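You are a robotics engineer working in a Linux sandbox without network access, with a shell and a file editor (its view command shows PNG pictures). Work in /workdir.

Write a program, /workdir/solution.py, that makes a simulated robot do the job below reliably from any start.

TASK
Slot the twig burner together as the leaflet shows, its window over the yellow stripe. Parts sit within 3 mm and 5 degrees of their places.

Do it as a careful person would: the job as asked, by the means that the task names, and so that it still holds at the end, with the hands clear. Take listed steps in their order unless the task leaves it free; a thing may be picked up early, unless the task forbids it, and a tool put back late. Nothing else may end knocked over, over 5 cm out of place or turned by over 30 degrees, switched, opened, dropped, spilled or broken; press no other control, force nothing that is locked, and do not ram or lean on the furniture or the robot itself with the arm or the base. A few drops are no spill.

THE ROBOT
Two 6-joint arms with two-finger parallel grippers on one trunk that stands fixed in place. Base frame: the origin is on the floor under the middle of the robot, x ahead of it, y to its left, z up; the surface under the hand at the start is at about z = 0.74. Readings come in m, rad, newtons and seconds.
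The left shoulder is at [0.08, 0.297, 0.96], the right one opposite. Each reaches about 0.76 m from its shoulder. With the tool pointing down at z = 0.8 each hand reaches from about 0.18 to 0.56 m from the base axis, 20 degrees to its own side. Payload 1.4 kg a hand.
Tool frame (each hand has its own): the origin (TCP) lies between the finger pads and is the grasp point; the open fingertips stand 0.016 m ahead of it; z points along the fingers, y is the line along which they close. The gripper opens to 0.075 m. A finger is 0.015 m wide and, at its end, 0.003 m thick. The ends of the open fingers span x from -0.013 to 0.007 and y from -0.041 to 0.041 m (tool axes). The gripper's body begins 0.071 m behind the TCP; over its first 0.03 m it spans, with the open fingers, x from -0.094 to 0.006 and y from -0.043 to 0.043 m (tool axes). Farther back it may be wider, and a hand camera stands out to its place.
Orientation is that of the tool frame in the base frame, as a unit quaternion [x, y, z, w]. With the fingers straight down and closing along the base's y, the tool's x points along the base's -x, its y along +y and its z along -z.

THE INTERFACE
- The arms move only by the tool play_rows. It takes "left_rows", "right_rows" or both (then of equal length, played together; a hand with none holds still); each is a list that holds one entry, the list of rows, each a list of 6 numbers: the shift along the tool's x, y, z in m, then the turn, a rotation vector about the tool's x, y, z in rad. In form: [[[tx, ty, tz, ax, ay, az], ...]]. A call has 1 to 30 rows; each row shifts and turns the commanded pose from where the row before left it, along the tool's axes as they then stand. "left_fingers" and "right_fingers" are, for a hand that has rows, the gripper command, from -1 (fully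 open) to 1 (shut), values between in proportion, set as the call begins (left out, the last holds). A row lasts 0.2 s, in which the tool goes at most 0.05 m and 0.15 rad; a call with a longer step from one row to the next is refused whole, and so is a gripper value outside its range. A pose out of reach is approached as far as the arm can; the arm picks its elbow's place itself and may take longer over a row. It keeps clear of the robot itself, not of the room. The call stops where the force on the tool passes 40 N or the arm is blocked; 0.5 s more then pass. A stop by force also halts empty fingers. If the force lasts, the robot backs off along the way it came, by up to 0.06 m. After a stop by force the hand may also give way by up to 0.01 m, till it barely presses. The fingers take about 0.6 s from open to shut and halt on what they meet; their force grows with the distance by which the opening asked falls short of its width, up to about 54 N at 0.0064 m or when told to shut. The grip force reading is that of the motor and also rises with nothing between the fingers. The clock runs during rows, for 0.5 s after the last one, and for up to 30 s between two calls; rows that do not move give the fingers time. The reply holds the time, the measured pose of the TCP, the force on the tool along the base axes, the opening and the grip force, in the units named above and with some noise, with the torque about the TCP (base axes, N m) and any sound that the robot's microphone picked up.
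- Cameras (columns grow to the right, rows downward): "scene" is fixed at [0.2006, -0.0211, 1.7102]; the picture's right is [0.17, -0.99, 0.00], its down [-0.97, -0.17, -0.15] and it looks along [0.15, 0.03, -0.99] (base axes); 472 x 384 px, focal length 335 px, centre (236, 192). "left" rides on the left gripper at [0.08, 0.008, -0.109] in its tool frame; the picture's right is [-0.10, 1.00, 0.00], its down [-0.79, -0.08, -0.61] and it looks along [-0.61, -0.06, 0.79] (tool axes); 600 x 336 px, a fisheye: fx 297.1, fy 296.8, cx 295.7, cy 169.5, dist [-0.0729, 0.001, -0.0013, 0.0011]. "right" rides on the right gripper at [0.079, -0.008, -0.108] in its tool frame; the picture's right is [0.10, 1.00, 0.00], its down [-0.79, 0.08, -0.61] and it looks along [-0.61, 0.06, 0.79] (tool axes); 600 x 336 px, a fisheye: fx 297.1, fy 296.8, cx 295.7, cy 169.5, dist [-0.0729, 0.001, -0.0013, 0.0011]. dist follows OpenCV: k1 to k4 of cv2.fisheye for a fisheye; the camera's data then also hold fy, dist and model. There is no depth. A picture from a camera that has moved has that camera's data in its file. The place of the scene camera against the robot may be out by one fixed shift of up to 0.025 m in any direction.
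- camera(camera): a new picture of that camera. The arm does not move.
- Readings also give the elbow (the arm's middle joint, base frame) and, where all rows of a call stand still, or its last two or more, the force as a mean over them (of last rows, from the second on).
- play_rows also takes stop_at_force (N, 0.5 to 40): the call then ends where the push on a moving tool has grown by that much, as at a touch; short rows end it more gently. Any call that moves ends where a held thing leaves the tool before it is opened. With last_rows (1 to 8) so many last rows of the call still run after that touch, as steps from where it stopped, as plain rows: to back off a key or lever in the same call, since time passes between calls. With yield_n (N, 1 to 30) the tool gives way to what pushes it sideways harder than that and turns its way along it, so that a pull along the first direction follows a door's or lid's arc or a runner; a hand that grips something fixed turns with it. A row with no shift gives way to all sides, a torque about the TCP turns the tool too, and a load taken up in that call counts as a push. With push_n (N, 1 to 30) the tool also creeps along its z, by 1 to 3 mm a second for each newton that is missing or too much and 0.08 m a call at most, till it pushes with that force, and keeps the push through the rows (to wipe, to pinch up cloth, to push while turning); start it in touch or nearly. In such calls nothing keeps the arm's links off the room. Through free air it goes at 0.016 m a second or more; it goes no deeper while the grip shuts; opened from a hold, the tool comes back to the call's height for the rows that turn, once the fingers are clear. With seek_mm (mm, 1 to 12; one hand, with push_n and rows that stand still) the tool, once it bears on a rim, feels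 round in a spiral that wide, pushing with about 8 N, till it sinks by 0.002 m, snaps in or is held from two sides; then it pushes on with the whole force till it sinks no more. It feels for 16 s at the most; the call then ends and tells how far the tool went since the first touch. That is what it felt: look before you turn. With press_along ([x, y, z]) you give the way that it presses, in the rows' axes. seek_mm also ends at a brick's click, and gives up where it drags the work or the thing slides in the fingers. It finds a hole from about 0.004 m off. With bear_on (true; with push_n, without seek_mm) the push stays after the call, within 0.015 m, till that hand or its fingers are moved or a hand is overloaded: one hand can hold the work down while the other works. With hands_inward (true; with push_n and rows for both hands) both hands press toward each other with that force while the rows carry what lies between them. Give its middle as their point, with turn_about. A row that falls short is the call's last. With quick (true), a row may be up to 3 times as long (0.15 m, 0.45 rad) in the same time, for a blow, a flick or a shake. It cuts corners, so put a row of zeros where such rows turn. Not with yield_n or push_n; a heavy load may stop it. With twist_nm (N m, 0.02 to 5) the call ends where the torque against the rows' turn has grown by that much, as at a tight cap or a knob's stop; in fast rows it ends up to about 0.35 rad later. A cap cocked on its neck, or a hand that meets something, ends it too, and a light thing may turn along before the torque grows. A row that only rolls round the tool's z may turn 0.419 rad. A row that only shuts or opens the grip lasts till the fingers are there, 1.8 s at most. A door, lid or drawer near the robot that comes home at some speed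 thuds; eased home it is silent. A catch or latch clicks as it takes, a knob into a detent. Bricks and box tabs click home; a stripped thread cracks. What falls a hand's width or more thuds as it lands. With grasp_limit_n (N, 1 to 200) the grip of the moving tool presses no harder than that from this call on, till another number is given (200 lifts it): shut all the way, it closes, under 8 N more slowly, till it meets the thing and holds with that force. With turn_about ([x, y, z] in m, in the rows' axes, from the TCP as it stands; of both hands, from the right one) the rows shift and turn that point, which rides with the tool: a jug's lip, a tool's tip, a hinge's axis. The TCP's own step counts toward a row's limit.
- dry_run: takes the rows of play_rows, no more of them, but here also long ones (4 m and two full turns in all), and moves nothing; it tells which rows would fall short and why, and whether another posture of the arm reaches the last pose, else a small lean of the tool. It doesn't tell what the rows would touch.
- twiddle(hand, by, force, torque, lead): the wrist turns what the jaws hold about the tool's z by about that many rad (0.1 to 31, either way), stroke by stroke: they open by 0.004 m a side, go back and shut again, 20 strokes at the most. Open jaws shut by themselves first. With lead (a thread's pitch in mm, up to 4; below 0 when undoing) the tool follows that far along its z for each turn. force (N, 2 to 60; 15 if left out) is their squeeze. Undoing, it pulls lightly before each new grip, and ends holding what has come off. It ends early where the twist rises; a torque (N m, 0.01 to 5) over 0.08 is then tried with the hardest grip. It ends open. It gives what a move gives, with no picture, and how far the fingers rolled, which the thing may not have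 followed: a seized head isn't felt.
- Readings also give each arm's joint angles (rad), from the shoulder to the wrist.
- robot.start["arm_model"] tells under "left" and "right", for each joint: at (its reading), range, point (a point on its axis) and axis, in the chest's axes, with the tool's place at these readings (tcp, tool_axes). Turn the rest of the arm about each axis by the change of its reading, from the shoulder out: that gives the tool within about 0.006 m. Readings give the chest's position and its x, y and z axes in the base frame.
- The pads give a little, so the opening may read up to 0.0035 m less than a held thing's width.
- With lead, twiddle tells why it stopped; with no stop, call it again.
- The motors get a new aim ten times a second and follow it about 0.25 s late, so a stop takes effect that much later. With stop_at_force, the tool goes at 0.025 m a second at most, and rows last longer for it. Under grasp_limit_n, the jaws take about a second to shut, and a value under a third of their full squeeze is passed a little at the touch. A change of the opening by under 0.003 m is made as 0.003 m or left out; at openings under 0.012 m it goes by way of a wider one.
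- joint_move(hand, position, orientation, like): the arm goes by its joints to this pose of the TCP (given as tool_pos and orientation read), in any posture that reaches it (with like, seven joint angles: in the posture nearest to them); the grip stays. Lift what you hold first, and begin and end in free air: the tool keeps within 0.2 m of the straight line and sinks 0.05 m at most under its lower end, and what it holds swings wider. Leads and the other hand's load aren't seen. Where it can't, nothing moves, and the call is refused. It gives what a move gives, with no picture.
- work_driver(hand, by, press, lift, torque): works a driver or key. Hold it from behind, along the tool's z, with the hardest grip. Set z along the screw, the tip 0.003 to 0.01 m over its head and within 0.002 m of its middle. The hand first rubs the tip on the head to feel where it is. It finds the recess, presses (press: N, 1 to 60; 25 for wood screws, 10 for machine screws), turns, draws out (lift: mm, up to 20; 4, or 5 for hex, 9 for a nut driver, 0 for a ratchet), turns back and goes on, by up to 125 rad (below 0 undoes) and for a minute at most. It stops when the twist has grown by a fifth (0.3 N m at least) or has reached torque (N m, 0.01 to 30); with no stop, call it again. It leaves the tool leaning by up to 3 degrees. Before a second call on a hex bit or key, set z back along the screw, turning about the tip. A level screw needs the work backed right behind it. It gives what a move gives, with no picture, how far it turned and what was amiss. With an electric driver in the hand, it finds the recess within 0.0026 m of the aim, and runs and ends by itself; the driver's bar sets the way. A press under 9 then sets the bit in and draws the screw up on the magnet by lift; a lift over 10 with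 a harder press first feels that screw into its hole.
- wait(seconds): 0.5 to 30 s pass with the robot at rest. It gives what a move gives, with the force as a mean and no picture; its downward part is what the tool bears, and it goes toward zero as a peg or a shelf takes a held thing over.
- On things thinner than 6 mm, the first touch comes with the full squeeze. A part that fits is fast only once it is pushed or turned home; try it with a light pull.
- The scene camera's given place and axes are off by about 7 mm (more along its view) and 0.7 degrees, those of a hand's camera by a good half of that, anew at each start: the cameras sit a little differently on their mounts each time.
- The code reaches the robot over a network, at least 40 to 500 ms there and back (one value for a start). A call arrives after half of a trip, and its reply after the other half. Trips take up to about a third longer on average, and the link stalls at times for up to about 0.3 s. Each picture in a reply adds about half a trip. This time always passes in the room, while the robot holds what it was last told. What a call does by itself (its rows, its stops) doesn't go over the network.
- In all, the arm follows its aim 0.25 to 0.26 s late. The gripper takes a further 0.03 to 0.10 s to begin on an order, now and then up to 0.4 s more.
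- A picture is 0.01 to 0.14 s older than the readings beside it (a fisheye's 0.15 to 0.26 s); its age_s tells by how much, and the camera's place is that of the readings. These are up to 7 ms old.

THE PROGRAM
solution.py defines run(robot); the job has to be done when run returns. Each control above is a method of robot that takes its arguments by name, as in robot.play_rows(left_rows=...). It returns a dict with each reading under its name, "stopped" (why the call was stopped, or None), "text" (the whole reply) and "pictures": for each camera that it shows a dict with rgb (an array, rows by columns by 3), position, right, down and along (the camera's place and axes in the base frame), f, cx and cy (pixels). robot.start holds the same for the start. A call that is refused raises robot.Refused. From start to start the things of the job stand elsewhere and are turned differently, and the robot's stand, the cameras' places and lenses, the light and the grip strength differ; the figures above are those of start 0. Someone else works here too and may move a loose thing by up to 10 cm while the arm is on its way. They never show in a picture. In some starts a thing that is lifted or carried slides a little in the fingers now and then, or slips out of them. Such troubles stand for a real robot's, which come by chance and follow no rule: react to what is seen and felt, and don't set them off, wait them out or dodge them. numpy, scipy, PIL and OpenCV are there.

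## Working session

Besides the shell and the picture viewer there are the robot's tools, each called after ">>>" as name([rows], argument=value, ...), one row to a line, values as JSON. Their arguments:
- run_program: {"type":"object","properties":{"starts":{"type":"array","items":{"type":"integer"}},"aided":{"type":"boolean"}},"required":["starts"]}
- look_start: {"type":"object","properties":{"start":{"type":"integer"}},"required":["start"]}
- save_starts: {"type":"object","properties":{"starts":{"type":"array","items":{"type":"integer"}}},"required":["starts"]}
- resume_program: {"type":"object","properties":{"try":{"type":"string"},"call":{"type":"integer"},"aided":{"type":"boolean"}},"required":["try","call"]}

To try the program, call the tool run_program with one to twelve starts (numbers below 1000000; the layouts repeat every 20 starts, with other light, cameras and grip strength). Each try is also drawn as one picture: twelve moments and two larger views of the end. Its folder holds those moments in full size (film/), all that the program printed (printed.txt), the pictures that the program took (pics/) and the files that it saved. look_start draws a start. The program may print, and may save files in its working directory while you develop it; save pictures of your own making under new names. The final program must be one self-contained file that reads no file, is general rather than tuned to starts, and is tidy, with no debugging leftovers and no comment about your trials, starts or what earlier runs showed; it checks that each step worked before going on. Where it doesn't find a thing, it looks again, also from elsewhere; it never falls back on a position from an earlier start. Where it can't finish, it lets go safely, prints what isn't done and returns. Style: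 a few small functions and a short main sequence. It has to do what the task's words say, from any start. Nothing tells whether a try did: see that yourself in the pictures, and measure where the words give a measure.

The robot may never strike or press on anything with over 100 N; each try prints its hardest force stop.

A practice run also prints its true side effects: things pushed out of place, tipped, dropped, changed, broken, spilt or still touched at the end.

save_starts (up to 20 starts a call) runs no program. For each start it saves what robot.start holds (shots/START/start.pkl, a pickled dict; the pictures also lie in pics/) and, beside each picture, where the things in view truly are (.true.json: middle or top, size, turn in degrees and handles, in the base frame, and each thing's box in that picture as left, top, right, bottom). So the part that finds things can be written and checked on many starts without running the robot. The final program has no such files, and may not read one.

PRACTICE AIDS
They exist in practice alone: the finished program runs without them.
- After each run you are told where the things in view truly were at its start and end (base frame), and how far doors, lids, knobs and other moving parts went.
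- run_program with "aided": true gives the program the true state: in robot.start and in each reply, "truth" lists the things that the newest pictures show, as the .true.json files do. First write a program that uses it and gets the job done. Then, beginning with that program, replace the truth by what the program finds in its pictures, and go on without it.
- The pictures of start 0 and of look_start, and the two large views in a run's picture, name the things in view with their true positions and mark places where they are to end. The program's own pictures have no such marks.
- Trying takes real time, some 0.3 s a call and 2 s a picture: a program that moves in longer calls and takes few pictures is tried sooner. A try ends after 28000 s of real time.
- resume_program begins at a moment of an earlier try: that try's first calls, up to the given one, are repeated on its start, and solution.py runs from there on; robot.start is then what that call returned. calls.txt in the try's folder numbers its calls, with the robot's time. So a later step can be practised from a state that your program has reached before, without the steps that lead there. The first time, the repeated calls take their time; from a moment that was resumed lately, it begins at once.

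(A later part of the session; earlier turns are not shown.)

View /workdir/view/a.png

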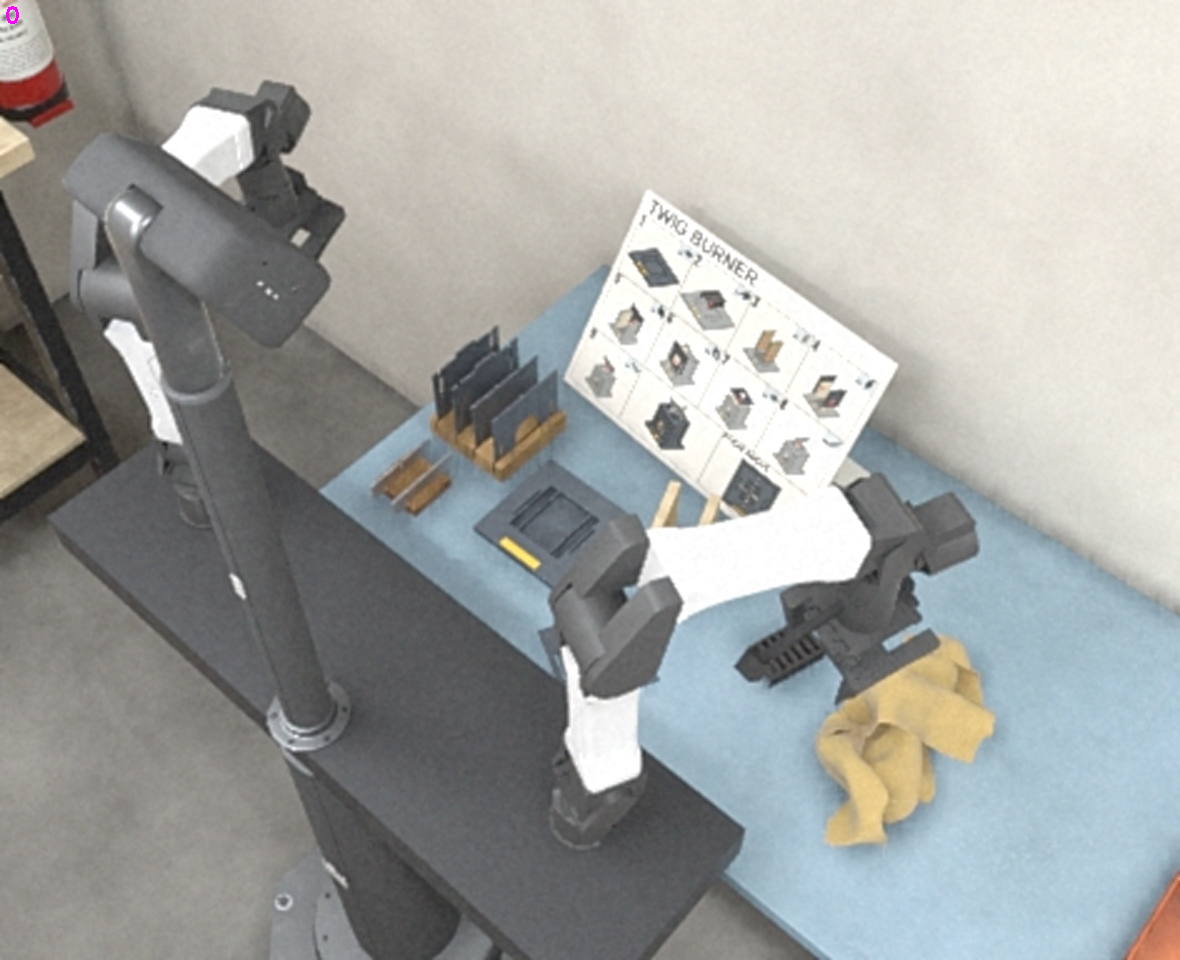

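```bash
cd /workdir && ./lg 043_start132 170 | awk '/mark pick plain plate/{f=1} f' | head -150
```

```text
== mark pick plain plate call 264
 grip left (0, 35, 0, 0, 0.0, 0.0)
 grip left (0, 35, 0, 0, 0.0, 0.0)
 > gripped off [153.8 -21. -6. ] [-0. -0.1 -81.2] F [-0.5 0.1 -0. ] w 0.0028 lag [-3. 1.2 0.3] tcp in part [-2.4 0.1 110.3] call 281
 > lifted off [154.9 -22.6 40.6] [-0.1 -0.7 -81.3] F [-0.9 0.5 -3.5] w 0.0028 lag [-10.4 1.2 -17. ] tcp in part [-2.5 -0. 110.3] call 285
== mark fit plain plate call 288
 steer rot (0.3 -5.1 -0.0) lag (9 8 10 / 1.6 -1.6 -0.3) F (0.5 0.3 -2.6) sg -1 1 [6.5 0. 4. 0. 5. ] [6.9 1. 4.7]
 lower rot (0.0 -5.0 -0.0) lag (9 7 11 / 1.6 -1.7 -0.3) F (0.9 -0.2 -3.3) sg -1 1 [6.5 0. -8.7 5. ] [6.8 0.5 -9.8]
 lower rot (0.0 -5.0 -0.0) lag (9 7 11 / 1.6 -1.7 -0.3) F (-0.9 0.9 -3.5) sg -1 1 [6.5 0. -22.1 5. ] [6.5 0.6 -21.9]
 lower rot (0.0 -5.0 -0.1) lag (9 7 11 / 1.6 -1.8 -0.3) F (0.6 0.4 -2.6) sg -1 1 [6.5 0. -35.6 5. ] [6.5 0.5 -35.6]
 lower rot (0.2 -5.1 -0.2) lag (8 7 8 / 1.3 -1.6 -0.2) F (-0.6 1.4 -2.9) sg -1 1 [6.5 0. -49. 5. ] [5.8 0.9 -46.2]
 steer rot (0.2 -5.0 -0.1) lag (8 7 8 / 1.4 -1.7 -0.2) F (-0.9 -0.3 -2.7) sg -1 1 [6.5 0. -51. 0. 5. ] [6.6 0.6 -51. ]
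 side [6.5] [6.3 0.7 -50.7]
 lower rot (0.3 -4.9 -0.0) lag (8 7 3 / 1.3 -1.7 -0.3) F (-0.3 0.5 -0.1) sg -1 1 [6.5 0. -63. 5. ] [6.8 0.7 -58.2]
 lower rot (0.4 -5.1 0.2) lag (8 7 -1 / 1.2 -1.5 -0.5) F (-2.1 1.4 1.7) sg -1 1 [6.5 0. -63. 5. ] [6.2 0.8 -59.5]
 steer rot (0.3 -5.0 0.7) lag (7 10 17 / 2.5 -1.8 -0.4) F (-1.2 -3.4 -5.6) sg -1 1 [6.5 0. -51. 0. 5. ] [6.8 0.6 -50.9]
 side [6.4] [7. 1.4 -50.2]
 lower rot (0.4 -4.9 0.8) lag (8 9 10 / 2.4 -1.9 -0.5) F (-0.4 0.5 -2.4) sg -1 1 [6.4 0. -63. 5. ] [7.3 1.2 -56.9]
 lower rot (0.5 -5.1 1.0) lag (9 9 5 / 2.3 -1.7 -0.9) F (-1.8 0.5 0.5) sg -1 1 [6.4 0. -63. 5. ] [6.6 1.4 -58.3]
 steer rot (0.4 -5.1 0.8) lag (8 9 13 / 2.4 -1.8 -0.6) F (-0.8 1.1 -3.1) sg -1 1 [6.4 0. -51. 0. 5. ] [6.8 1.5 -51. ]
 side [6.4] [6.3 1.6 -51.3]
 lower rot (0.5 -5.1 0.6) lag (8 8 8 / 2.3 -1.6 -0.6) F (0.3 1.9 -0.8) sg -1 1 [6.4 0. -63. 5. ] [6.5 1.3 -57.3]
 lower rot (0.8 -5.3 0.7) lag (8 9 4 / 1.9 -1.3 -0.7) F (-0.2 0.5 0.0) sg -1 1 [6.4 0. -63. 5. ] [6.3 1.4 -59.2]
 steer rot (0.5 -5.1 0.8) lag (8 9 15 / 2.3 -1.3 -0.4) F (-0.7 -0.9 -2.9) sg -1 1 [6.4 0. -51. 0. 5. ] [6.7 0.5 -50.9]
 side [6.5] [6.2 1.1 -51.5]
 lower rot (0.7 -5.1 0.7) lag (8 9 8 / 2.1 -1.2 -0.6) F (0.0 -1.7 -2.4) sg -1 1 [6.5 0. -63. 5. ] [6.4 1.1 -54.9]
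 lower rot (0.9 -5.1 0.8) lag (8 8 2 / 2.0 -1.1 -0.6) F (0.1 -0.6 -0.4) sg -1 1 [6.5 0. -63. 5. ] [6.2 1.8 -57. ]
 steer rot (0.6 -5.0 0.6) lag (7 9 14 / 2.2 -1.8 -0.3) F (0.4 -1.0 -3.3) sg -1 1 [6.5 0. -51. 0. 5. ] [6.5 1.1 -51.2]
 side [6.3] [6.4 1.7 -51. ]
 lower rot (0.7 -5.1 0.8) lag (6 9 7 / 2.1 -1.6 -0.4) F (-0.6 0.1 -0.9) sg -1 1 [6.3 0. -63. 5. ] [6.4 1.6 -55.5]
 lower rot (0.9 -5.2 0.9) lag (6 9 3 / 1.9 -1.5 -0.5) F (-0.3 1.0 0.0) sg -1 1 [6.3 0. -63. 5. ] [6.4 1.6 -59.4]
 steer rot (0.5 -5.0 0.7) lag (8 9 10 / 2.2 -1.6 -0.3) F (-0.5 -1.5 -2.9) sg -1 1 [6.3 0. -51. 0. 5. ] [6.8 1.2 -50.4]
 side [6.4] [6.7 1.6 -50.2]
 lower rot (0.6 -5.1 0.7) lag (8 9 5 / 2.1 -1.5 -0.4) F (-0.2 1.1 -0.2) sg -1 1 [6.4 0. -63. 5. ] [6.5 1.3 -57.8]
 lower rot (0.8 -5.1 0.8) lag (7 9 1 / 1.9 -1.4 -0.5) F (-1.7 1.1 2.1) sg -1 1 [6.4 0. -63. 5. ] [5.9 1.3 -59.7]
 steer rot (0.8 -3.5 1.6) lag (41 -4 18 / 2.1 -7.0 -4.7) F (-5.7 -0.9 1.1) sg 1 1 [6.4 0. -51. 0. -5. ] [-2.6 3.8 -54.3]
 side [8.1] [-4.6 4.6 -55. ]
 steer rot (1.0 -4.6 0.4) lag (58 -14 35 / 1.3 -10.7 -6.7) F (-7.0 1.0 -2.7) sg 1 1 [8.1 0. -51. 0. -5. ] [6.6 2.2 -53.9]
 side [8.7] [-6.2 3.6 -58.8]
 steer rot (1.0 -6.6 -0.7) lag (17 -5 21 / -0.1 -4.4 -1.7) F (-0.1 2.1 -1.7) sg 1 1 [8.7 0. -51. 0. -5. ] [19.9 -1.4 -48.2]
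 side [7.6] [18.7 0.7 -48.4]
 steer rot (0.5 -5.3 -0.7) lag (2 0 8 / -0.1 -1.0 0.2) F (1.1 1.3 -2.6) sg 1 1 [7.6 0. -51. 0. -5. ] [9. -1.3 -48.2]
 side [6.4] [-15.9 0.2 -58.6]
 steer rot (0.5 -4.6 0.3) lag (23 -4 10 / 1.2 -3.9 -3.5) F (-5.0 0.4 1.2) sg 1 1 [6.4 0. -51. 0. -5. ] [2.2 1. -51.6]
 side [7.] [-7.1 2.1 -54.4]
 steer rot (0.9 -5.9 0.6) lag (21 -7 -0 / 1.5 -2.0 -3.5) F (-7.2 -1.0 4.2) sg 1 1 [7. 0. -51. 0. -5.] [9.8 2. -47.7]
 side [7.4] [-5.8 2.3 -53. ]
 steer rot (1.1 -6.2 -0.1) lag (4 -4 -18 / -0.3 1.6 -0.7) F (-4.6 -0.8 6.1) sg 1 1 [7.4 0. -51. 0. -5. ] [12.5 0.6 -46.7]
 side [7.2] [-6.2 2.1 -51.9]
 steer rot (0.6 -5.4 0.6) lag (16 -8 -25 / 0.3 2.3 -1.3) F (-9.3 -0.9 8.3) sg 1 1 [7.2 0. -51. 0. -5. ] [5.6 2.5 -49. ]
 side [7.8] [-5.3 1.7 -53.8]
 > missed off [-6.6 1. 131.8] [0.6 -0.1 0.2] F [-2. -0.7 -4. ] w 0.0028 lag [0.6 2.5 -21.4] tcp in part [-4.6 0. 103.9] call 397
 steer rot (0.2 4.9 0.1) lag (7 5 18 / 2.6 -1.7 -1.6) F (-0.1 2.8 -4.0) sg 1 1 [6.3 0. 4. 0. 5. ] [7.4 1.7 4.4]
 lower rot (1.5 4.5 -0.2) lag (6 2 10 / 1.2 -1.2 -1.3) F (0.7 -1.7 -1.6) sg 1 1 [6.3 0. -8.9 5. ] [8.5 3.2 -0.3]
 lower rot (1.5 4.3 -0.6) lag (4 -1 2 / -0.3 -0.5 -0.7) F (-0.6 -1.2 -0.3) sg 1 1 [6.3 0. -8.9 5. ] [9.2 2.5 -0.7]
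 steer rot (0.5 4.9 -0.1) lag (7 6 20 / 2.9 -1.9 -1.6) F (0.6 4.0 -2.4) sg 1 1 [6.3 0. 7.8 0. 5. ] [7.8 2.7 10.9]
 lower rot (0.3 5.0 -0.2) lag (7 8 16 / 2.7 -1.9 -1.4) F (0.6 -1.6 -3.3) sg 1 1 [6.3 0. -1.1 5. ] [6.3 -1.4 3.2]
 lower rot (0.4 5.1 -0.2) lag (7 7 15 / 2.3 -2.0 -1.2) F (0.2 -1.1 -3.0) sg 1 1 [6.3 0. -1.1 5. ] [6.3 0.4 0.4]
 lower rot (1.6 3.9 -0.2) lag (3 2 2 / 0.8 -0.8 -0.9) F (-0.9 0.2 0.3) sg 1 1 [6.3 0. -13.1 5. ] [10.5 6. -0.6]
 lower rot (2.3 3.5 -1.0) lag (-1 -4 -8 / -1.5 0.6 0.2) F (-0.0 0.2 2.2) sg 1 1 [6.3 0. -13.1 5. ] [11.1 5.5 -1.1]
 steer rot (-0.1 5.0 0.0) lag (7 8 18 / 2.9 -2.0 -1.5) F (-0.1 -1.7 -3.5) sg 1 1 [6.3 0. 4.6 0. 5. ] [6.8 -0.3 7.5]
 lower rot (0.1 5.1 -0.0) lag (7 7 14 / 2.8 -2.1 -1.6) F (-0.5 0.5 -2.0) sg 1 1 [6.3 0. -3.8 5. ] [6.6 0.5 0.5]
 lower rot (0.2 4.8 -0.1) lag (7 7 15 / 2.6 -1.9 -1.5) F (-0.1 -0.4 -3.0) sg 1 1 [6.3 0. -3.8 5. ] [7.5 -0.6 -4.4]
 lower rot (0.0 4.9 -0.3) lag (7 8 14 / 2.6 -1.7 -1.2) F (1.1 0.0 -1.7) sg 1 1 [6.3 0. -15.1 5. ] [6.5 -0.5 -14.5]
 lower rot (-0.2 4.8 -0.2) lag (5 8 14 / 2.9 -1.5 -1.2) F (-0.5 -0.4 -1.6) sg 1 1 [6.3 0. -26.4 5. ] [6.8 -0.1 -25.6]
 lower rot (-0.1 5.0 -0.3) lag (5 8 13 / 2.7 -1.6 -1.1) F (-0.1 -0.7 -3.3) sg 1 1 [6.3 0. -37.7 5. ] [6. -0.1 -37. ]
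 lower rot (-0.2 4.9 -0.2) lag (4 8 5 / 2.9 -1.4 -1.1) F (-0.8 -0.5 1.1) sg 1 1 [6.3 0. -49. 5. ] [7.1 0.5 -40.7]
 lower rot (0.2 4.4 -0.5) lag (3 8 -4 / 2.5 -0.8 -0.8) F (-1.5 -2.6 4.6) sg 1 1 [6.3 0. -49. 5. ] [8.6 1. -40.6]
 steer rot (-0.2 5.1 -0.4) lag (4 8 20 / 3.5 -1.9 -1.4) F (0.4 -1.1 -3.4) sg 1 1 [6.3 0. -31.2 0. 5. ] [6.9 -1. -30.8]
 > missed off [11.6 -3. 131.2] [-0.4 -0.5 -0.2] F [-0.5 -0.5 -3.4] w 0.0028 lag [-0.9 1.7 -19.4] tcp in part [-5.5 0. 104.9] call 439
 steer rot (0.0 5.0 0.0) lag (8 6 20 / 3.0 -2.2 -1.6) F (0.1 0.8 -2.5) sg 1 1 [6.3 0. 4. 0. 5. ] [7. 1. 3.6]
 lower rot (1.2 4.1 -0.3) lag (6 4 11 / 1.8 -1.3 -1.3) F (-0.5 -0.4 -2.0) sg 1 1 [6.3 0. -9.6 5. ] [9. 2.7 -0.4]
 lower rot (1.1 4.0 -0.3) lag (2 2 3 / 0.7 -0.3 -0.8) F (-0.1 -0.6 -0.9) sg 1 1 [6.3 0. -9.6 5. ] [9.3 3.1 -1.1]
 steer rot (0.1 4.8 0.1) lag (7 6 21 / 3.0 -1.7 -1.5) F (-0.1 0.4 -4.0) sg 1 1 [6.3 0. 7.6 0. 5. ] [6.9 -1.3 7.5]
 lower rot (0.5 5.0 -0.0) lag (7 7 16 / 2.6 -1.7 -1.3) F (0.5 -0.1 -3.2) sg 1 1 [6.3 0. -3.8 5. ] [6.5 -0.4 2.2]
 lower rot (-0.0 5.1 -0.1) lag (6 8 16 / 2.6 -1.8 -1.1) F (-1.3 0.9 -2.3) sg 1 1 [6.3 0. -3.8 5. ] [6.3 -0.7 -3.7]
 lower rot (-0.3 5.1 -0.2) lag (7 8 14 / 2.9 -1.8 -1.1) F (-0.2 0.7 -2.5) sg 1 1 [6.3 0. -15.1 5. ] [6.6 -0.2 -13.6]
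 lower rot (-0.4 5.0 -0.2) lag (6 8 14 / 3.0 -1.8 -1.0) F (-0.3 -0.3 -3.2) sg 1 1 [6.3 0. -26.4 5. ] [7. -0.2 -26.3]
 lower rot (-0.6 5.0 -0.2) lag (4 9 14 / 3.1 -1.9 -0.9) F (0.4 1.5 -2.4) sg 1 1 [6.3 0. -37.7 5. ] [6.7 -0.3 -37.2]
 lower rot (-0.4 4.5 -0.2) lag (4 8 6 / 3.0 -1.3 -1.1) F (-0.9 -1.8 1.1) sg 1 1 [6.3 0. -49. 5. ] [8.4 0.1 -41.1]
 lower rot (-0.1 4.6 -0.4) lag (3 8 -1 / 2.7 -1.0 -0.8) F (0.1 -2.9 2.8) sg 1 1 [6.3 0. -49. 5. ] [8.1 -0. -42.4]
 steer rot (-0.4 5.1 -0.3) lag (6 9 21 / 3.6 -1.7 -1.2) F (-0.8 0.6 -3.1) sg 1 1 [6.3 0. -32.6 0. 5. ] [6.5 -0.6 -32.5]
 lower rot (-0.3 5.0 -0.3) lag (6 9 14 / 3.5 -1.7 -1.1) F (-0.5 -0.2 -1.8) sg 1 1 [6.3 0. -40.8 5. ] [6.7 -0.7 -34.3]
 lower rot (-0.2 4.9 -0.1) lag (5 9 15 / 3.4 -1.6 -1.3) F (-0.5 -3.1 -2.3) sg 1 1 [6.3 0. -40.8 5. ] [7.2 0.1 -41.2]
 lower rot (-0.1 4.8 -0.2) lag (5 8 8 / 3.3 -1.3 -1.3) F (0.1 -1.4 0.7) sg 1 1 [6.3 0. -49. 5. ] [7.5 0.5 -42.6]
 lower rot (0.1 4.9 -0.3) lag (4 9 3 / 3.1 -1.2 -1.2) F (-0.5 -2.8 2.2) sg 1 1 [6.3 0. -49. 5. ] [7.1 0.6 -43.2]
 steer rot (-0.0 5.1 -0.4) lag (7 8 20 / 2.5 -2.0 -1.1) F (0.9 0.6 -3.6) sg 1 1 [6.3 0. -34.2 0. 5. ] [6.3 -0.5 -33.9]
 > missed off [11.2 -6. 130.3] [-0.8 -0.3 -0.2] F [-0.2 -0.1 -2.8] w 0.0028 lag [-3.9 2.5 -18.7] tcp in part [-5.8 -0. 105.1] call 480
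 steer rot (0.0 5.2 0.1) lag (10 7 18 / 2.5 -2.0 -1.5) F (-1.0 -0.5 -3.2) sg 1 1 [6.2 0. 4. 0. 5. ] [5.6 -0.1 3.2]
 lower rot (1.1 4.3 0.0) lag (6 3 8 / 1.5 -1.2 -1.4) F (-0.3 0.9 -0.4) sg 1 1 [6.2 0. -9.8 5. ] [9.4 5.1 -0.7]
 lower rot (1.9 4.2 -0.5) lag (2 -2 0 / -0.3 -0.4 -0.8) F (-1.3 0.8 0.7) sg 1 1 [6.2 0. -9.8 5. ] [10. 5. -1.3]
 steer rot (0.1 5.3 0.3) lag (8 7 18 / 2.7 -2.1 -1.7) F (0.6 -1.2 -3.1) sg 1 1 [6.2 0. 7.2 0. 5. ] [5.7 1.1 8.3]
 lower rot (0.4 4.7 -0.3) lag (8 6 13 / 2.4 -1.8 -1.3) F (-0.2 1.0 -3.3) sg 1 1 [6.2 0. -3.1 5. ] [7.4 0.7 2.3]
 lower rot (0.1 4.8 -0.2) lag (7 7 17 / 2.3 -1.7 -1.2) F (0.1 -3.4 -4.3) sg 1 1 [6.2 0. -3.1 5. ] [6.7 -1.4 -6.5]
 lower rot (-0.1 4.8 0.1) lag (6 8 14 / 2.5 -1.5 -1.3) F (0.3 -0.2 -3.5) sg 1 1 [6.2 0. -14.6 5. ] [6.8 -0.4 -11.6]
 lower rot (-0.5 4.9 0.0) lag (5 8 13 / 2.9 -1.4 -1.1) F (-0.0 0.2 -2.2) sg 1 1 [6.2 0. -26.1 5. ] [6.9 -0.1 -26. ]
 lower rot (-0.6 4.9 0.0) lag (5 7 13 / 2.9 -1.4 -1.2) F (-0.5 -0.3 -2.1) sg 1 1 [6.2 0. -37.5 5. ] [6.7 -0.3 -37.1]
 lower rot (-0.5 4.9 -0.1) lag (5 8 7 / 2.9 -1.3 -1.1) F (-0.6 -1.6 -0.1) sg 1 1 [6.2 0. -49. 5. ] [6.8 -0.3 -43.4]
 lower rot (-0.6 4.8 0.0) lag (4 8 2 / 2.9 -1.0 -1.2) F (-2.8 -2.1 2.9) sg 1 1 [6.2 0. -49. 5. ] [7.2 0.1 -43.8]
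 steer rot (-0.6 4.9 -0.2) lag (6 7 21 / 3.3 -1.6 -1.2) F (0.9 -0.3 -2.8) sg 1 1 [6.2 0. -34.2 0. 5. ] [7.3 -0.2 -34. ]
 lower rot (-0.3 4.9 -0.2) lag (6 7 15 / 3.0 -1.5 -1.3) F (-0.5 0.1 -2.4) sg 1 1 [6.2 0. -41.5 5. ] [7. 0. -35.5]
 lower rot (-0.5 5.0 -0.2) lag (5 7 14 / 3.2 -1.5 -1.2) F (-0.5 0.3 -2.6) sg 1 1 [6.2 0. -41.5 5. ] [7. 0. -40.4]
 lower rot (-0.4 4.9 -0.2) lag (4 7 9 / 3.1 -1.4 -1.2) F (-2.3 -1.3 2.7) sg 1 1 [6.2 0. -49. 5. ] [7.2 0.4 -43.5]
 lower rot (-0.3 4.8 -0.1) lag (4 7 3 / 3.0 -1.2 -1.4) F (-1.6 -1.3 3.0) sg 1 1 [6.2 0. -49. 5. ] [7.3 0.4 -43.5]
 steer rot (-0.8 5.0 -0.2) lag (5 7 19 / 3.3 -1.6 -1.1) F (-1.2 2.1 -2.9) sg 1 1 [6.2 0. -32.9 0. 5. ] [7.1 -0.2 -31.8]
 > missed off [11.8 -4.2 131.3] [-0.8 -0.3 -0.1] F [-0.8 -0.3 -2.5] w 0.0028 lag [-1.9 3.1 -20.5] tcp in part [-5.7 -0. 105.4] call 517
 steer rot (0.3 4.8 -0.3) lag (7 7 17 / 2.8 -1.7 -1.4) F (-0.0 2.9 -2.5) sg 1 1 [6.2 0. 4. 0. 5. ] [6.4 0.9 6.8]
 lower rot (0.4 4.7 -0.3) lag (5 8 13 / 2.4 -1.4 -0.8) F (-0.6 -2.9 -2.0) sg 1 1 [6.2 0. -7.1 5. ] [6.7 0.8 -3.6]
 lower rot (-0.1 4.7 -0.1) lag (5 7 12 / 2.5 -1.1 -0.9) F (-0.4 -0.8 -2.7) sg 1 1 [6.2 0. -7.1 5. ] [6.8 0.2 -6. ]
 lower rot (0.0 5.1 0.2) lag (5 7 11 / 2.4 -1.2 -1.0) F (-1.4 0.1 -3.0) sg 1 1 [6.2 0. -21.1 5. ] [5.4 0. -19.7]
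 lower rot (-0.1 5.0 0.3) lag (6 6 12 / 2.6 -1.2 -1.2) F (0.0 -0.2 -2.8) sg 1 1 [6.2 0. -35. 5. ] [5.8 0.4 -36.1]
 lower rot (-0.3 5.0 0.2) lag (6 7 8 / 2.8 -1.2 -1.1) F (-0.5 -0.7 -0.8) sg 1 1 [6.2 0. -49. 5. ] [6.2 0.4 -44.3]
 lower rot (-0.2 4.9 0.3) lag (6 7 3 / 2.7 -1.1 -1.1) F (-1.7 -1.7 2.3) sg 1 1 [6.2 0. -49. 5. ] [6.4 0.7 -44.7]
 steer rot (-0.4 4.8 0.4) lag (6 7 21 / 2.9 -1.8 -1.4) F (-0.6 0.9 -4.4) sg 1 1 [6.2 0. -35.6 0. 5. ] [6.8 0.2 -35.9]
 lower rot (-0.2 4.7 0.4) lag (5 7 14 / 2.8 -1.5 -1.4) F (0.1 -0.2 -1.8) sg 1 1 [6.2 0. -49. 5. ] [7. 0.3 -41.5]
 lower rot (-0.1 4.9 0.2) lag (5 7 8 / 2.6 -1.4 -1.2) F (-1.5 -2.7 -0.1) sg 1 1 [6.2 0. -49. 5. ] [6.5 0.3 -43.6]
 steer rot (-0.3 5.0 0.1) lag (5 7 21 / 3.1 -1.7 -1.3) F (0.1 1.4 -4.9) sg 1 1 [6.2 0. -34.7 0. 5. ] [6.2 -0.4 -34.7]
 lower rot (-0.0 5.0 0.0) lag (6 7 14 / 2.9 -1.8 -1.2) F (-0.4 1.5 -2.1) sg 1 1 [6.2 0. -41.9 5. ] [6.2 0.3 -35. ]
 lower rot (-0.2 5.0 -0.1) lag (6 7 14 / 3.0 -1.8 -1.1) F (-0.8 -0.2 -1.9) sg 1 1 [6.2 0. -41.9 5. ] [6.3 0.3 -41.6]
 lower rot (-0.1 4.9 0.1) lag (5 7 9 / 3.0 -1.7 -1.3) F (-1.2 -1.4 0.4) sg 1 1 [6.2 0. -49. 5. ] [6.6 0.6 -44.2]
 lower rot (-0.1 4.8 0.2) lag (5 7 4 / 3.0 -1.5 -1.4) F (-1.2 -3.0 1.5) sg 1 1 [6.2 0. -49. 5. ] [6.9 0.8 -44.4]
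 steer rot (-0.4 4.9 0.0) lag (5 7 22 / 3.1 -1.6 -1.3) F (0.4 0.0 -3.3) sg 1 1 [6.2 0. -35.3 0. 5. ] [6.8 -0.1 -35.7]
 > missed off [9.1 -2.6 130.2] [-0.2 -0.6 0.1] F [0. -0.1 -2.6] w 0.0028 lag [-1.9 1.9 -20.2] tcp in part [-5.6 -0. 105.4] call 552
 * setback the plain plate does not go in
== mark fit plain plate call 555
 steer rot (-0.0 -0.2 0.2) lag (16 -8 25 / -2.3 -4.2 0.1) F (-0.3 0.1 -2.3) sg -1 -1 [0. 0. 2.5] [-0.2 -0.5 2.4]
 lower rot (0.3 0.8 -0.1) lag (18 -9 25 / -2.6 -4.9 0.2) F (-0.2 0.0 -1.9) sg -1 -1 [0. 0. -5.5 0. ] [1.9 -0.3 -6.4]
 lower rot (0.6 0.8 -0.2) lag (5 -3 6 / -0.9 -1.5 0.4) F (1.2 -0.2 1.2) sg -1 -1 [0. 0. -17.7 0. ] [-2.2 0.6 -16.8]
 lower rot (0.1 -0.8 0.5) lag (-15 6 -24 / 1.9 4.3 0.1) F (0.7 -0.1 9.9) sg -1 -1 [0. 0. -29. 0.] [-7.4 0.7 -19.2]
 lower rot (0.2 -1.3 0.5) lag (-27 10 -39 / 2.6 7.2 -0.4) F (3.0 -0.1 13.1) sg -1 -1 [0. 0. -29. 0.] [-7.5 0.8 -19.2]
 ! 569 play_rows left hand out of reach, approached as far as the arm can: row 4 (row 4: joint 4 at its end (1 is at the shoulder); short by 0.005 m and 0.035 rad)
 ! 570 play_rows left hand out of reach, approached as far as the arm can: row 5 (row 5: joint 4 at its end (1 is at the shoulder); short by 0.006 m and 0.035 rad)
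 > missed off [164.6 -5.7 40.3] [0.4 -0.2 -79. ] F [0.3 -0.4 -4.3] w 0.0028 lag [4.5 0.8 24. ] tcp in part [-4.8 -0. 105.3] call 573
 steer rot (-0.0 -0.1 0.0) lag (-14 6 -27 / 1.3 4.1 -0.7) F (-0.3 0.1 -2.6) sg -1 -1 [0. 0. 2.5] [-0.2 0.4 2.2]
 lower rot (-0.2 -0.1 -0.1) lag (-15 7 -32 / 1.5 4.2 -0.6) F (-1.1 0.9 -1.8) sg -1 -1 [0. 0. -5.5 0. ] [-0.9 0.6 -0.2]
 ! 584 play_rows left hand out of reach, approached as far as the arm can: row 1 (row 1: joint 4 at its end (1 is at the shoulder); short by 0.005 m and 0.017 rad)
 lower rot (-0.2 -0.1 -0.1) lag (-15 7 -32 / 1.5 4.2 -0.6) F (-0.7 -0.2 -1.6) sg -1 -1 [0. 0. -5.5 0. ] [-0.9 0.6 -0.2]
 steer rot (0.1 0.0 0.2) lag (-15 4 -29 / 1.5 3.3 -0.9) F (-0.0 -0.1 -1.9) sg -1 -1 [0. 0.8 2.5] [0.3 0.3 2.3]
 lower rot (-0.1 -0.2 0.0) lag (-17 6 -35 / 1.6 3.5 -0.9) F (-1.1 0.5 -1.1) sg -1 -1 [0. 0.8 -5.5 0. ] [-2.1 3.1 -0.1]
 lower rot (-0.4 -1.0 0.1) lag (-26 11 -44 / 2.6 5.6 -1.0) F (-0.6 1.1 0.7) sg -1 -1 [0. 0.8 -5.5 0. ] [-4.7 3.9 -0.2]
 steer rot (0.2 0.3 0.1) lag (-14 4 -27 / 1.2 3.3 -0.8) F (-0.3 -0.4 -3.2) sg -1 -1 [0. -0.8 2.5] [0.7 -2.1 2.6]
 lower rot (-0.1 0.5 0.1) lag (-14 5 -29 / 1.4 2.9 -0.9) F (-0.7 -0.8 -2.5) sg -1 -1 [0. -0.8 -5.5 0. ] [-0.3 -0.2 -3.5]
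 ! 597 play_rows left hand out of reach, approached as far as the arm can: row 7 (row 7: joint 4 at its end (1 is at the shoulder); short by 0.006 m and 0.0 rad)
 lower rot (1.1 2.5 -0.2) lag (-14 5 -29 / 1.4 2.9 -0.9) F (-0.8 -0.2 -1.0) sg -1 -1 [0. 0. -16.3 0. ] [6.2 -2.3 -22.4]
 lower rot (1.0 0.7 0.3) lag (-35 15 -55 / 3.9 8.5 -1.2) F (-1.9 1.6 3.5) sg -1 -1 [0. 0. -29. 0.] [-2.9 -0.6 -26.7]
 > tried off [160.4 -22.1 -5.9] [0.8 -0.8 -79.1] F [-2.1 1.3 3.5] w 0.0028 lag [24.5 -5. 57.6] tcp in part [-5.2 -0.1 105. ] call 600
 > left off [160.5 -22.3 -5.6] [0.5 -0.7 -79. ] F [0.1 0.3 -0.8] w 0.0157 lag [9.2 -1.5 47.5] tcp in part [7.3 -3.6 198.7] call 605
 > inspected off [-0.4 0.6 0.3] [6.5 0.1 0.1] F [0.9 -0.3 0.7] w 0.075 lag [0.7 -3. 2.2] tcp in part [-105.6 -406.3 304.5] call 613
 > inspected off [0.2 0.4 -0.3] [0.1 -0. -0.1] F [0.9 -0.3 0.7] w 0.075 lag [0.7 -3. 2.2] tcp in part [-103.8 -534.2 257.8] call 613
 liner tops [36.3 -36.2]
```

```bash
cd /workdir && for r in 037 043; do ./fa $r 'plain' 1; done | cut -c1-420
```

```text
102 p s7,1,5 l6,0,-7 l7,1,-24 l6,1,-34 l7,1,-47 V6.6:7,0,-47 l7,1,-55 l7,1,-62 s-1,0,-51 V0.2:-1,0,-50 l-1,1,-60 l0,1,-74 l0,1,-80 l0,1,-85 l0,2,-95 l0,2,-109 l0,2,-110 l-1,1,-110 L
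104 p s5,0,4 l5,-1,-9 l5,0,-22 l5,0,-36 l5,0,-49 s0,-1,-51 V-0.0:1,0,-51 s0,-1,-51 V-0.0:1,0,-51 l0,-1,-63 s0,-1,-52 V-0.3:-1,0,-51 l0,-1,-60 l1,0,-73 l0,0,-83 l-1,0,-92 l0,-1,-100 l0,-1,-108 l-1,0,-110 l0,-1,-110 L
105 p s6,2,10 l5,1,-2 l4,1,-19 l5,1,-27 l5,1,-36 l7,1,-48 s0,0,-51 V-0.6:0,0,-51 l0,1,-59 l0,1,-64 s1,1,-49 V-0.0:1,0,-49 l1,1,-53 l-2,1,-61 l-1,1,-80 l-1,0,-86 l0,1,-90 l-1,0,-98 l0,1,-109 l-1,0,-110 l-2,0,-111 L
106 p s4,0,4 l5,1,-7 l5,1,-18 l5,1,-22 l5,1,-35 l5,1,-50 s-1,1,-51 V-0.1:1,0,-52 s1,0,-52 V-0.1:2,0,-51 s1,1,-51 V0.0:1,0,-51 l-2,0,-60 V3.3:1,0,-52 s3,0,-52 V6.6:2,0,-52 s6,0,-51 V6.4:5,0,-51 l8,2,-56 l9,1,-56 s7,1,-51 V5.9:6,0,-52 l7,1,-57 l7,2,-57 s5,0,-52 V6.5:2,1,-53 s6,1,-51 V6.3:6,1,-51 l7,1,-55 l8,2,-56 s6,0,-50 V6.4:6,1,-50 l7,1,-55 l8,1,-56 V6.3:6,0,-55 l7,1,-55 l8,1,-56 M
107 p s5,-1,3 l6,2,-8 l5,1,-22 l6,2,-36 l6,2,-51 s0,1,-50 V-0.2:0,0,-50 l0,1,-61 s-3,1,-54 V-1.8:-3,0,-54 s-2,0,-51 V-1.8:-2,0,-50 l-3,0,-60 l-2,0,-76 l-2,0,-84 l-1,0,-91 l-1,0,-98 l-1,0,-110 l-1,0,-111 L
114 p s5,0,7 l6,0,-6 l6,0,-17 l5,0,-25 l6,0,-35 l6,0,-48 V6.6:5,0,-48 s6,0,-51 V6.7:6,0,-51 l6,1,-62 s0,1,-52 V-0.3:0,0,-52 l0,1,-59 l0,1,-61 l1,0,-73 l1,1,-82 l0,0,-86 l0,1,-97 l1,1,-108 l1,1,-110 l1,1,-110 L
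115 p s8,-1,6 l8,0,-10 l7,0,-25 l7,0,-35 l7,0,-51 V6.3:7,0,-50 l5,0,-61 s0,0,-49 V0.2:0,0,-49 l0,0,-60 l1,0,-78 l1,-1,-84 l0,0,-93 l0,0,-97 l0,-1,-110 l0,-1,-111 L
123 p s4,0,3 l5,0,-8 l5,0,-25 l5,0,-34 l6,0,-46 s0,0,-51 V-1.6:0,1,-51 s-1,0,-50 V-1.7:-1,1,-50 l-1,0,-62 V0.1:1,1,-53 l0,0,-59 l0,1,-62 l-1,0,-81 l-1,0,-86 l-1,0,-91 l-1,0,-96 l0,-1,-110 l-1,0,-111 L
133 p s4,2,6 l5,1,-4 l5,0,-10 l5,0,-22 l5,0,-33 l5,0,-49 s0,-1,-51 V-0.1:0,0,-51 l0,0,-60 V-0.8:0,1,-51 l0,1,-61 l0,0,-74 l0,0,-84 l1,1,-97 l1,1,-110 l1,1,-110 l1,1,-110 L
136 p s6,0,6 l6,2,-7 l6,1,-24 l7,1,-34 l8,1,-43 l8,1,-52 s7,1,-50 V6.4:0,0,-52 s7,0,-51 V6.3:16,-1,-44 s8,0,-51 V6.5:8,-1,-51 l8,0,-59 l8,0,-59 s7,0,-51 V5.9:7,0,-50 l7,0,-59 l7,1,-59 s6,0,-48 V6.7:7,0,-48 l7,0,-49 l7,0,-59 l7,1,-59 l7,1,-59 s6,0,-50 V4.4:6,0,-50 l6,0,-55 l7,1,-59 s4,-1,-51 V-0.1:5,-1,-50 s-1,0,-47 V-2.3:-1,0,-46 l-1,0,-53 l1,0,-59 l0,0,-59 M
120 p s7,0,4 l7,2,-10 l6,1,-20 l6,1,-36 l6,1,-46 s6,1,-50 V6.5:6,1,-50 l7,2,-64 s0,1,-52 V2.7:1,0,-51 s2,0,-50 V2.9:2,0,-50 l2,1,-58 l1,2,-61 l1,0,-79 l1,0,-85 l1,1,-94 l1,1,-99 l1,1,-110 l1,1,-110 l0,1,-110 L
121 p s5,0,3 l5,1,-8 l4,1,-23 l5,1,-34 l6,1,-46 s1,1,-52 V2.3:0,1,-52 s3,1,-52 V3.1:2,1,-52 l3,1,-60 s-1,0,-52 V-0.0:-1,1,-51 l0,1,-60 l2,0,-73 l2,1,-83 l2,1,-97 l1,1,-107 l1,0,-108 l2,0,-108 M
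122 p s6,0,4 l5,0,-11 l5,0,-24 l5,0,-34 l5,0,-47 s0,0,-52 V-0.2:-1,0,-53 l-2,0,-60 s0,-1,-52 V0.2:0,0,-51 l0,0,-60 l1,0,-78 l0,0,-84 l0,0,-92 l0,0,-96 l0,0,-110 l-1,0,-110 l-1,0,-111 L
126 p s4,1,4 l5,2,-6 l5,1,-21 l5,1,-34 l5,1,-49 s2,0,-53 V4.5:2,0,-53 s5,0,-51 V6.8:4,0,-51 s7,0,-51 V6.9:7,0,-51 l7,0,-58 l6,0,-60 s-1,0,-53 V-0.7:-1,0,-52 l-1,1,-56 l0,1,-60 l2,0,-77 l2,0,-81 l0,0,-86 l1,1,-96 l0,1,-110 l0,1,-110 l1,1,-111 L
127 p s8,0,7 l8,0,-4 l8,1,-17 l8,1,-28 l7,0,-38 l7,1,-46 s6,0,-51 V6.8:7,0,-52 l7,0,-61 s4,1,-52 V7.0:3,0,-53 s7,0,-51 V7.3:8,0,-51 l5,1,-58 l5,1,-58 s8,0,-55 V7.3:8,0,-56 l7,0,-56 l6,1,-57 s8,0,-51 V7.3:8,0,-51 l8,1,-56 l6,1,-59 s7,1,-51 V0.6:7,1,-52 s-2,1,-48 V-0.7:-4,1,-49 s-3,1,-49 V-1.0:-4,1,-49 s-3,2,-49 V-1.6:-5,2,-48 M
128 p s6,0,4 l5,0,-16 l5,0,-21 l5,0,-36 l7,0,-49 s4,0,-51 V4.7:4,0,-51 l5,1,-55 l5,1,-63 s1,1,-52 V0.1:1,1,-53 l1,1,-58 l0,1,-62 l0,2,-79 l0,2,-85 l0,2,-94 l0,2,-96 l-1,2,-109 l-1,1,-110 l0,1,-110 L
129 p s6,0,3 l5,0,-12 l6,0,-23 l6,0,-36 l5,0,-45 l5,1,-49 V6.3:5,0,-50 s6,0,-51 V6.7:5,0,-51 s8,-1,-51 V6.5:8,0,-52 l6,0,-57 l5,1,-61 s-1,0,-51 V-0.0:0,0,-51 l0,0,-61 l2,0,-72 l0,0,-84 l1,0,-97 l0,1,-109 l2,0,-110 l1,0,-110 L
131 p s6,0,4 l6,1,-10 l6,2,-23 l6,1,-36 l3,0,-47 s-1,0,-48 V-0.4:-1,0,-47 l0,1,-52 l0,0,-61 s1,0,-50 V-0.1:1,0,-49 s1,1,-51 V-0.1:1,0,-51 l0,1,-60 l0,1,-77 l0,2,-79 l-1,1,-87 l-1,1,-97 l-1,1,-110 l-1,1,-110 l0,1,-110 L
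132 p s7,1,5 l7,0,-10 l6,1,-22 l6,0,-36 l6,1,-46 s7,1,-51 V6.5:6,1,-51 l7,1,-58 l6,1,-60 s7,1,-51 V6.4:7,1,-50 l7,1,-57 l7,1,-58 s7,2,-51 V6.4:6,2,-51 l6,1,-57 l6,1,-59 s7,0,-51 V6.5:6,1,-52 l6,1,-55 l6,2,-57 s6,1,-51 V6.3:6,2,-51 l6,2,-56 l6,2,-59 s7,1,-50 V6.4:7,2,-50 l6,1,-58 l6,1,-60 s-3,4,-54 V8.1:-5,5,-55 s7,2,-54 V8.7:-6,4,-59 s20,-1,-48 V7.6:19,1,-48 s9,-1,-48 V6.4:-16,0,-59 s2,1,-52 V7.0:-7,2,-54 s10,2,-48 V
132 p s0,0,2 l2,0,-6 l-2,1,-17 l-7,1,-19 l-8,1,-19 M
132 p s7,0,3 l7,0,-9 l7,0,-25 l7,0,-34 l7,0,-48 V6.5:7,0,-49 l7,0,-56 l6,0,-61 s-1,0,-51 V6.7:-1,0,-51 s7,0,-49 V6.8:7,1,-49 l7,1,-54 l3,1,-60 l2,0,-83 l2,0,-84 l2,0,-93 l1,1,-97 l1,0,-110 l1,0,-110 l0,0,-110 L
150 p s7,-1,5 l8,0,-10 l8,0,-26 l8,0,-34 l8,0,-46 l8,0,-49 s7,0,-50 V6.6:7,0,-52 l6,0,-61 s1,0,-51 V1.5:1,1,-51 l0,0,-56 l0,0,-57 s1,0,-52 V0.0:0,0,-52 l0,0,-55 l-1,0,-60 l0,0,-75 l-1,1,-81 l-1,0,-89 l0,1,-94 l0,1,-101 l0,1,-109 l-1,1,-110 l-1,1,-110 L
```

```bash
cd /workdir && for r in 037 043; do ./fa $r 'window' 1; done | cut -c1-420
```

```text
102 w s4,1,4 l5,0,-8 l5,0,-21 l6,-1,-33 l4,-1,-48 s0,-1,-52 V0.4:1,-1,-52 l0,-1,-59 l0,-1,-61 V0.0:-1,-1,-53 l0,-1,-60 l0,0,-77 l1,-1,-82 l1,-1,-98 l1,-1,-109 l0,-2,-110 l0,-2,-110 L
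104 w s5,1,4 l4,0,-8 l5,1,-23 l4,1,-34 l5,1,-48 s1,1,-51 V-0.1:-1,0,-51 l0,0,-60 V0.2:1,-1,-52 l0,0,-60 l0,0,-78 l0,0,-84 l1,0,-96 l0,0,-110 l1,0,-110 l0,0,-110 L
105 w s5,-1,4 l5,0,-9 l5,-1,-22 l5,-1,-34 l6,-2,-46 s-1,-1,-52 V0.4:-1,-1,-52 s0,-2,-49 V0.2:0,-1,-49 l1,-1,-62 s0,-1,-51 V0.4:1,0,-51 l0,-1,-57 l0,-1,-61 l0,0,-81 l0,0,-85 l-1,0,-94 l0,-1,-98 l0,0,-110 l0,0,-110 l0,0,-110 L
106 w s5,-1,3 l5,-1,-8 l4,-1,-19 l4,-1,-23 l5,-1,-35 l5,-1,-48 s0,-1,-49 V0.0:-1,-1,-49 s-1,-1,-51 V0.0:-1,-1,-51 l0,-2,-58 l0,-2,-62 V0.2:0,-1,-54 l0,-1,-62 l0,-1,-80 l1,0,-85 l0,-1,-94 l0,-1,-99 l0,-1,-109 l0,-1,-110 l0,-1,-110 L
107 w s5,0,5 l4,-1,-11 l4,-2,-22 l4,-2,-36 l4,-2,-49 s1,-1,-51 V-0.4:2,0,-51 s-1,-1,-48 V0.4:-1,0,-47 l-2,-1,-54 l0,-2,-61 s1,-1,-50 V-0.1:1,0,-49 s0,-1,-53 V0.1:0,0,-53 l0,-1,-59 l0,-1,-60 s1,-1,-50 V-0.1:1,-1,-49 l1,-1,-58 l1,-2,-58 s1,-1,-52 V-0.0:1,0,-51 l0,-1,-58 l0,-1,-60 l0,-2,-75 l0,-2,-82 l1,-2,-98 l1,-2,-109 l1,-2,-110 l1,-2,-111 L
114 w s4,0,4 l5,0,-10 l6,0,-19 l6,0,-35 l5,0,-49 s1,0,-52 V0.3:1,0,-52 l-1,0,-59 l-1,0,-62 V-0.1:1,0,-53 l1,0,-59 l0,0,-60 l0,0,-79 l1,0,-84 l1,-1,-96 l1,-1,-107 l1,-2,-109 l1,-2,-110 L
115 w s5,1,3 l4,0,-7 l4,0,-23 l4,0,-35 l4,-1,-49 s0,-1,-52 V-0.3:-1,-2,-52 l-1,-1,-60 V0.1:1,-2,-51 l0,-1,-59 l0,-1,-60 l0,-2,-78 l0,-1,-84 l0,-2,-96 l0,-2,-110 l0,-2,-110 l0,-2,-111 L
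123 w s6,1,1 l4,0,-12 l4,-1,-24 l5,-1,-36 l4,-2,-44 l4,-2,-48 s0,-1,-52 V0.2:0,0,-53 l0,-1,-59 l0,-1,-61 V0.2:0,0,-52 l0,-1,-60 l0,-1,-75 l0,-1,-83 l0,-1,-98 l0,-1,-110 l0,-1,-110 l1,0,-111 L
133 w s4,0,3 l5,0,-6 l5,1,-11 l5,0,-22 l5,0,-34 l5,0,-49 s2,0,-50 V0.3:2,0,-51 s0,0,-50 V0.4:0,0,-50 l0,0,-61 V0.1:0,0,-53 l0,0,-60 l1,1,-76 l0,0,-85 l0,0,-96 l0,0,-110 l0,0,-110 l0,-1,-110 L
136 w s6,-1,7 l4,-2,-0 l4,-1,-7 l4,-1,-16 l5,-1,-26 l5,-1,-36 l3,-1,-48 s0,-1,-51 V0.4:0,-1,-51 l0,-1,-61 V0.1:0,0,-52 l0,-1,-61 l0,0,-78 l0,0,-82 l-1,0,-99 l-1,0,-110 l0,-1,-111 L
120 w s6,-1,4 l3,0,-8 l3,-1,-22 l5,-1,-35 l5,-1,-49 s0,-1,-52 V0.5:0,0,-52 l0,-1,-59 l0,-1,-62 V-0.2:-1,0,-53 l0,-1,-61 l0,-1,-75 l0,-1,-84 l0,-2,-98 l0,-1,-109 l0,-1,-110 l1,0,-110 L
121 w s6,2,3 l4,-1,-8 l4,0,-21 l4,-1,-36 l5,-1,-48 s0,-1,-51 V0.3:-1,0,-51 l0,-1,-60 V-0.1:0,-1,-51 l-1,-1,-61 l0,0,-77 l0,0,-83 l0,0,-97 l0,0,-110 l0,0,-110 l0,0,-110 L
122 w s5,0,5 l4,0,-7 l6,0,-26 l4,0,-32 l4,0,-48 s0,0,-52 V0.5:0,-1,-52 l0,-1,-60 V0.1:0,-1,-52 l0,-1,-60 l0,-1,-76 l0,-1,-83 l0,-1,-96 l0,-2,-109 l0,-2,-109 l0,-2,-110 L
126 w s5,-1,5 l6,-1,-7 l5,-1,-22 l5,-1,-35 l5,-2,-45 l5,-2,-48 s0,-1,-52 V0.1:-1,-1,-53 l-1,-2,-59 l1,-1,-63 s0,-1,-52 V0.3:0,-1,-52 l0,-1,-58 l0,-1,-61 l0,0,-80 l0,-1,-85 l0,-1,-93 l0,-1,-99 l1,0,-110 l1,0,-111 L
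127 w s5,-1,5 l5,-1,-10 l5,0,-20 l3,0,-35 l4,0,-48 s-1,0,-52 V-0.2:0,0,-53 l0,0,-58 l-1,0,-63 s0,-1,-51 V0.3:0,-1,-52 l0,-1,-60 l1,-1,-74 l-1,-2,-84 l1,-1,-97 l1,-2,-110 l1,-2,-110 l1,-2,-111 L
128 w s4,0,4 l4,0,-8 l5,0,-22 l5,0,-32 l5,0,-37 l7,0,-47 s0,0,-51 V0.1:0,0,-51 l-2,-1,-60 s0,0,-52 V0.2:0,0,-52 l0,-1,-57 l1,-1,-63 l0,-1,-77 l1,-1,-85 l1,-1,-97 l1,-1,-110 l1,-1,-110 l1,-1,-110 L
129 w s5,0,3 l4,-1,-9 l5,-1,-23 l4,-1,-32 l4,-1,-37 l4,-1,-47 s1,-1,-52 V0.2:1,-2,-52 l0,-1,-58 l-1,-2,-62 V0.3:1,-2,-54 l0,-1,-61 l0,-1,-76 l1,-1,-84 l1,-2,-98 l1,-2,-109 l1,-2,-110 l1,-2,-110 M
131 w s6,0,3 l6,-1,-8 l5,-1,-19 l5,-1,-24 l5,-1,-36 l4,0,-48 s0,-1,-51 V0.3:0,0,-51 l0,0,-56 l0,0,-63 s0,0,-50 V0.5:1,0,-50 l0,-1,-59 l0,-1,-62 l1,-1,-77 l0,0,-85 l0,-1,-98 l0,-1,-110 l0,-1,-110 l0,-1,-111 L
132 w s2,-1,7 l2,-1,-0 l-1,-1,-2 l-6,-1,-6 l-6,-2,-7 s5,-1,6 l5,0,0 l5,0,-0 s4,1,10 l5,2,1 l4,2,-1 l3,0,-3 s6,2,6 M
150 w s6,0,4 l5,1,-9 l4,1,-23 l4,0,-33 l4,0,-47 s0,0,-52 V0.2:0,0,-53 l0,0,-58 l-1,0,-62 V-0.0:0,-1,-53 l2,-1,-58 l2,-1,-58 s1,0,-51 V0.0:0,-1,-51 l0,-1,-55 l1,-1,-60 l1,-1,-79 l2,0,-82 l1,-1,-96 l1,-1,-106 l1,-1,-109 l1,-1,-110 l1,-2,-111 L
```

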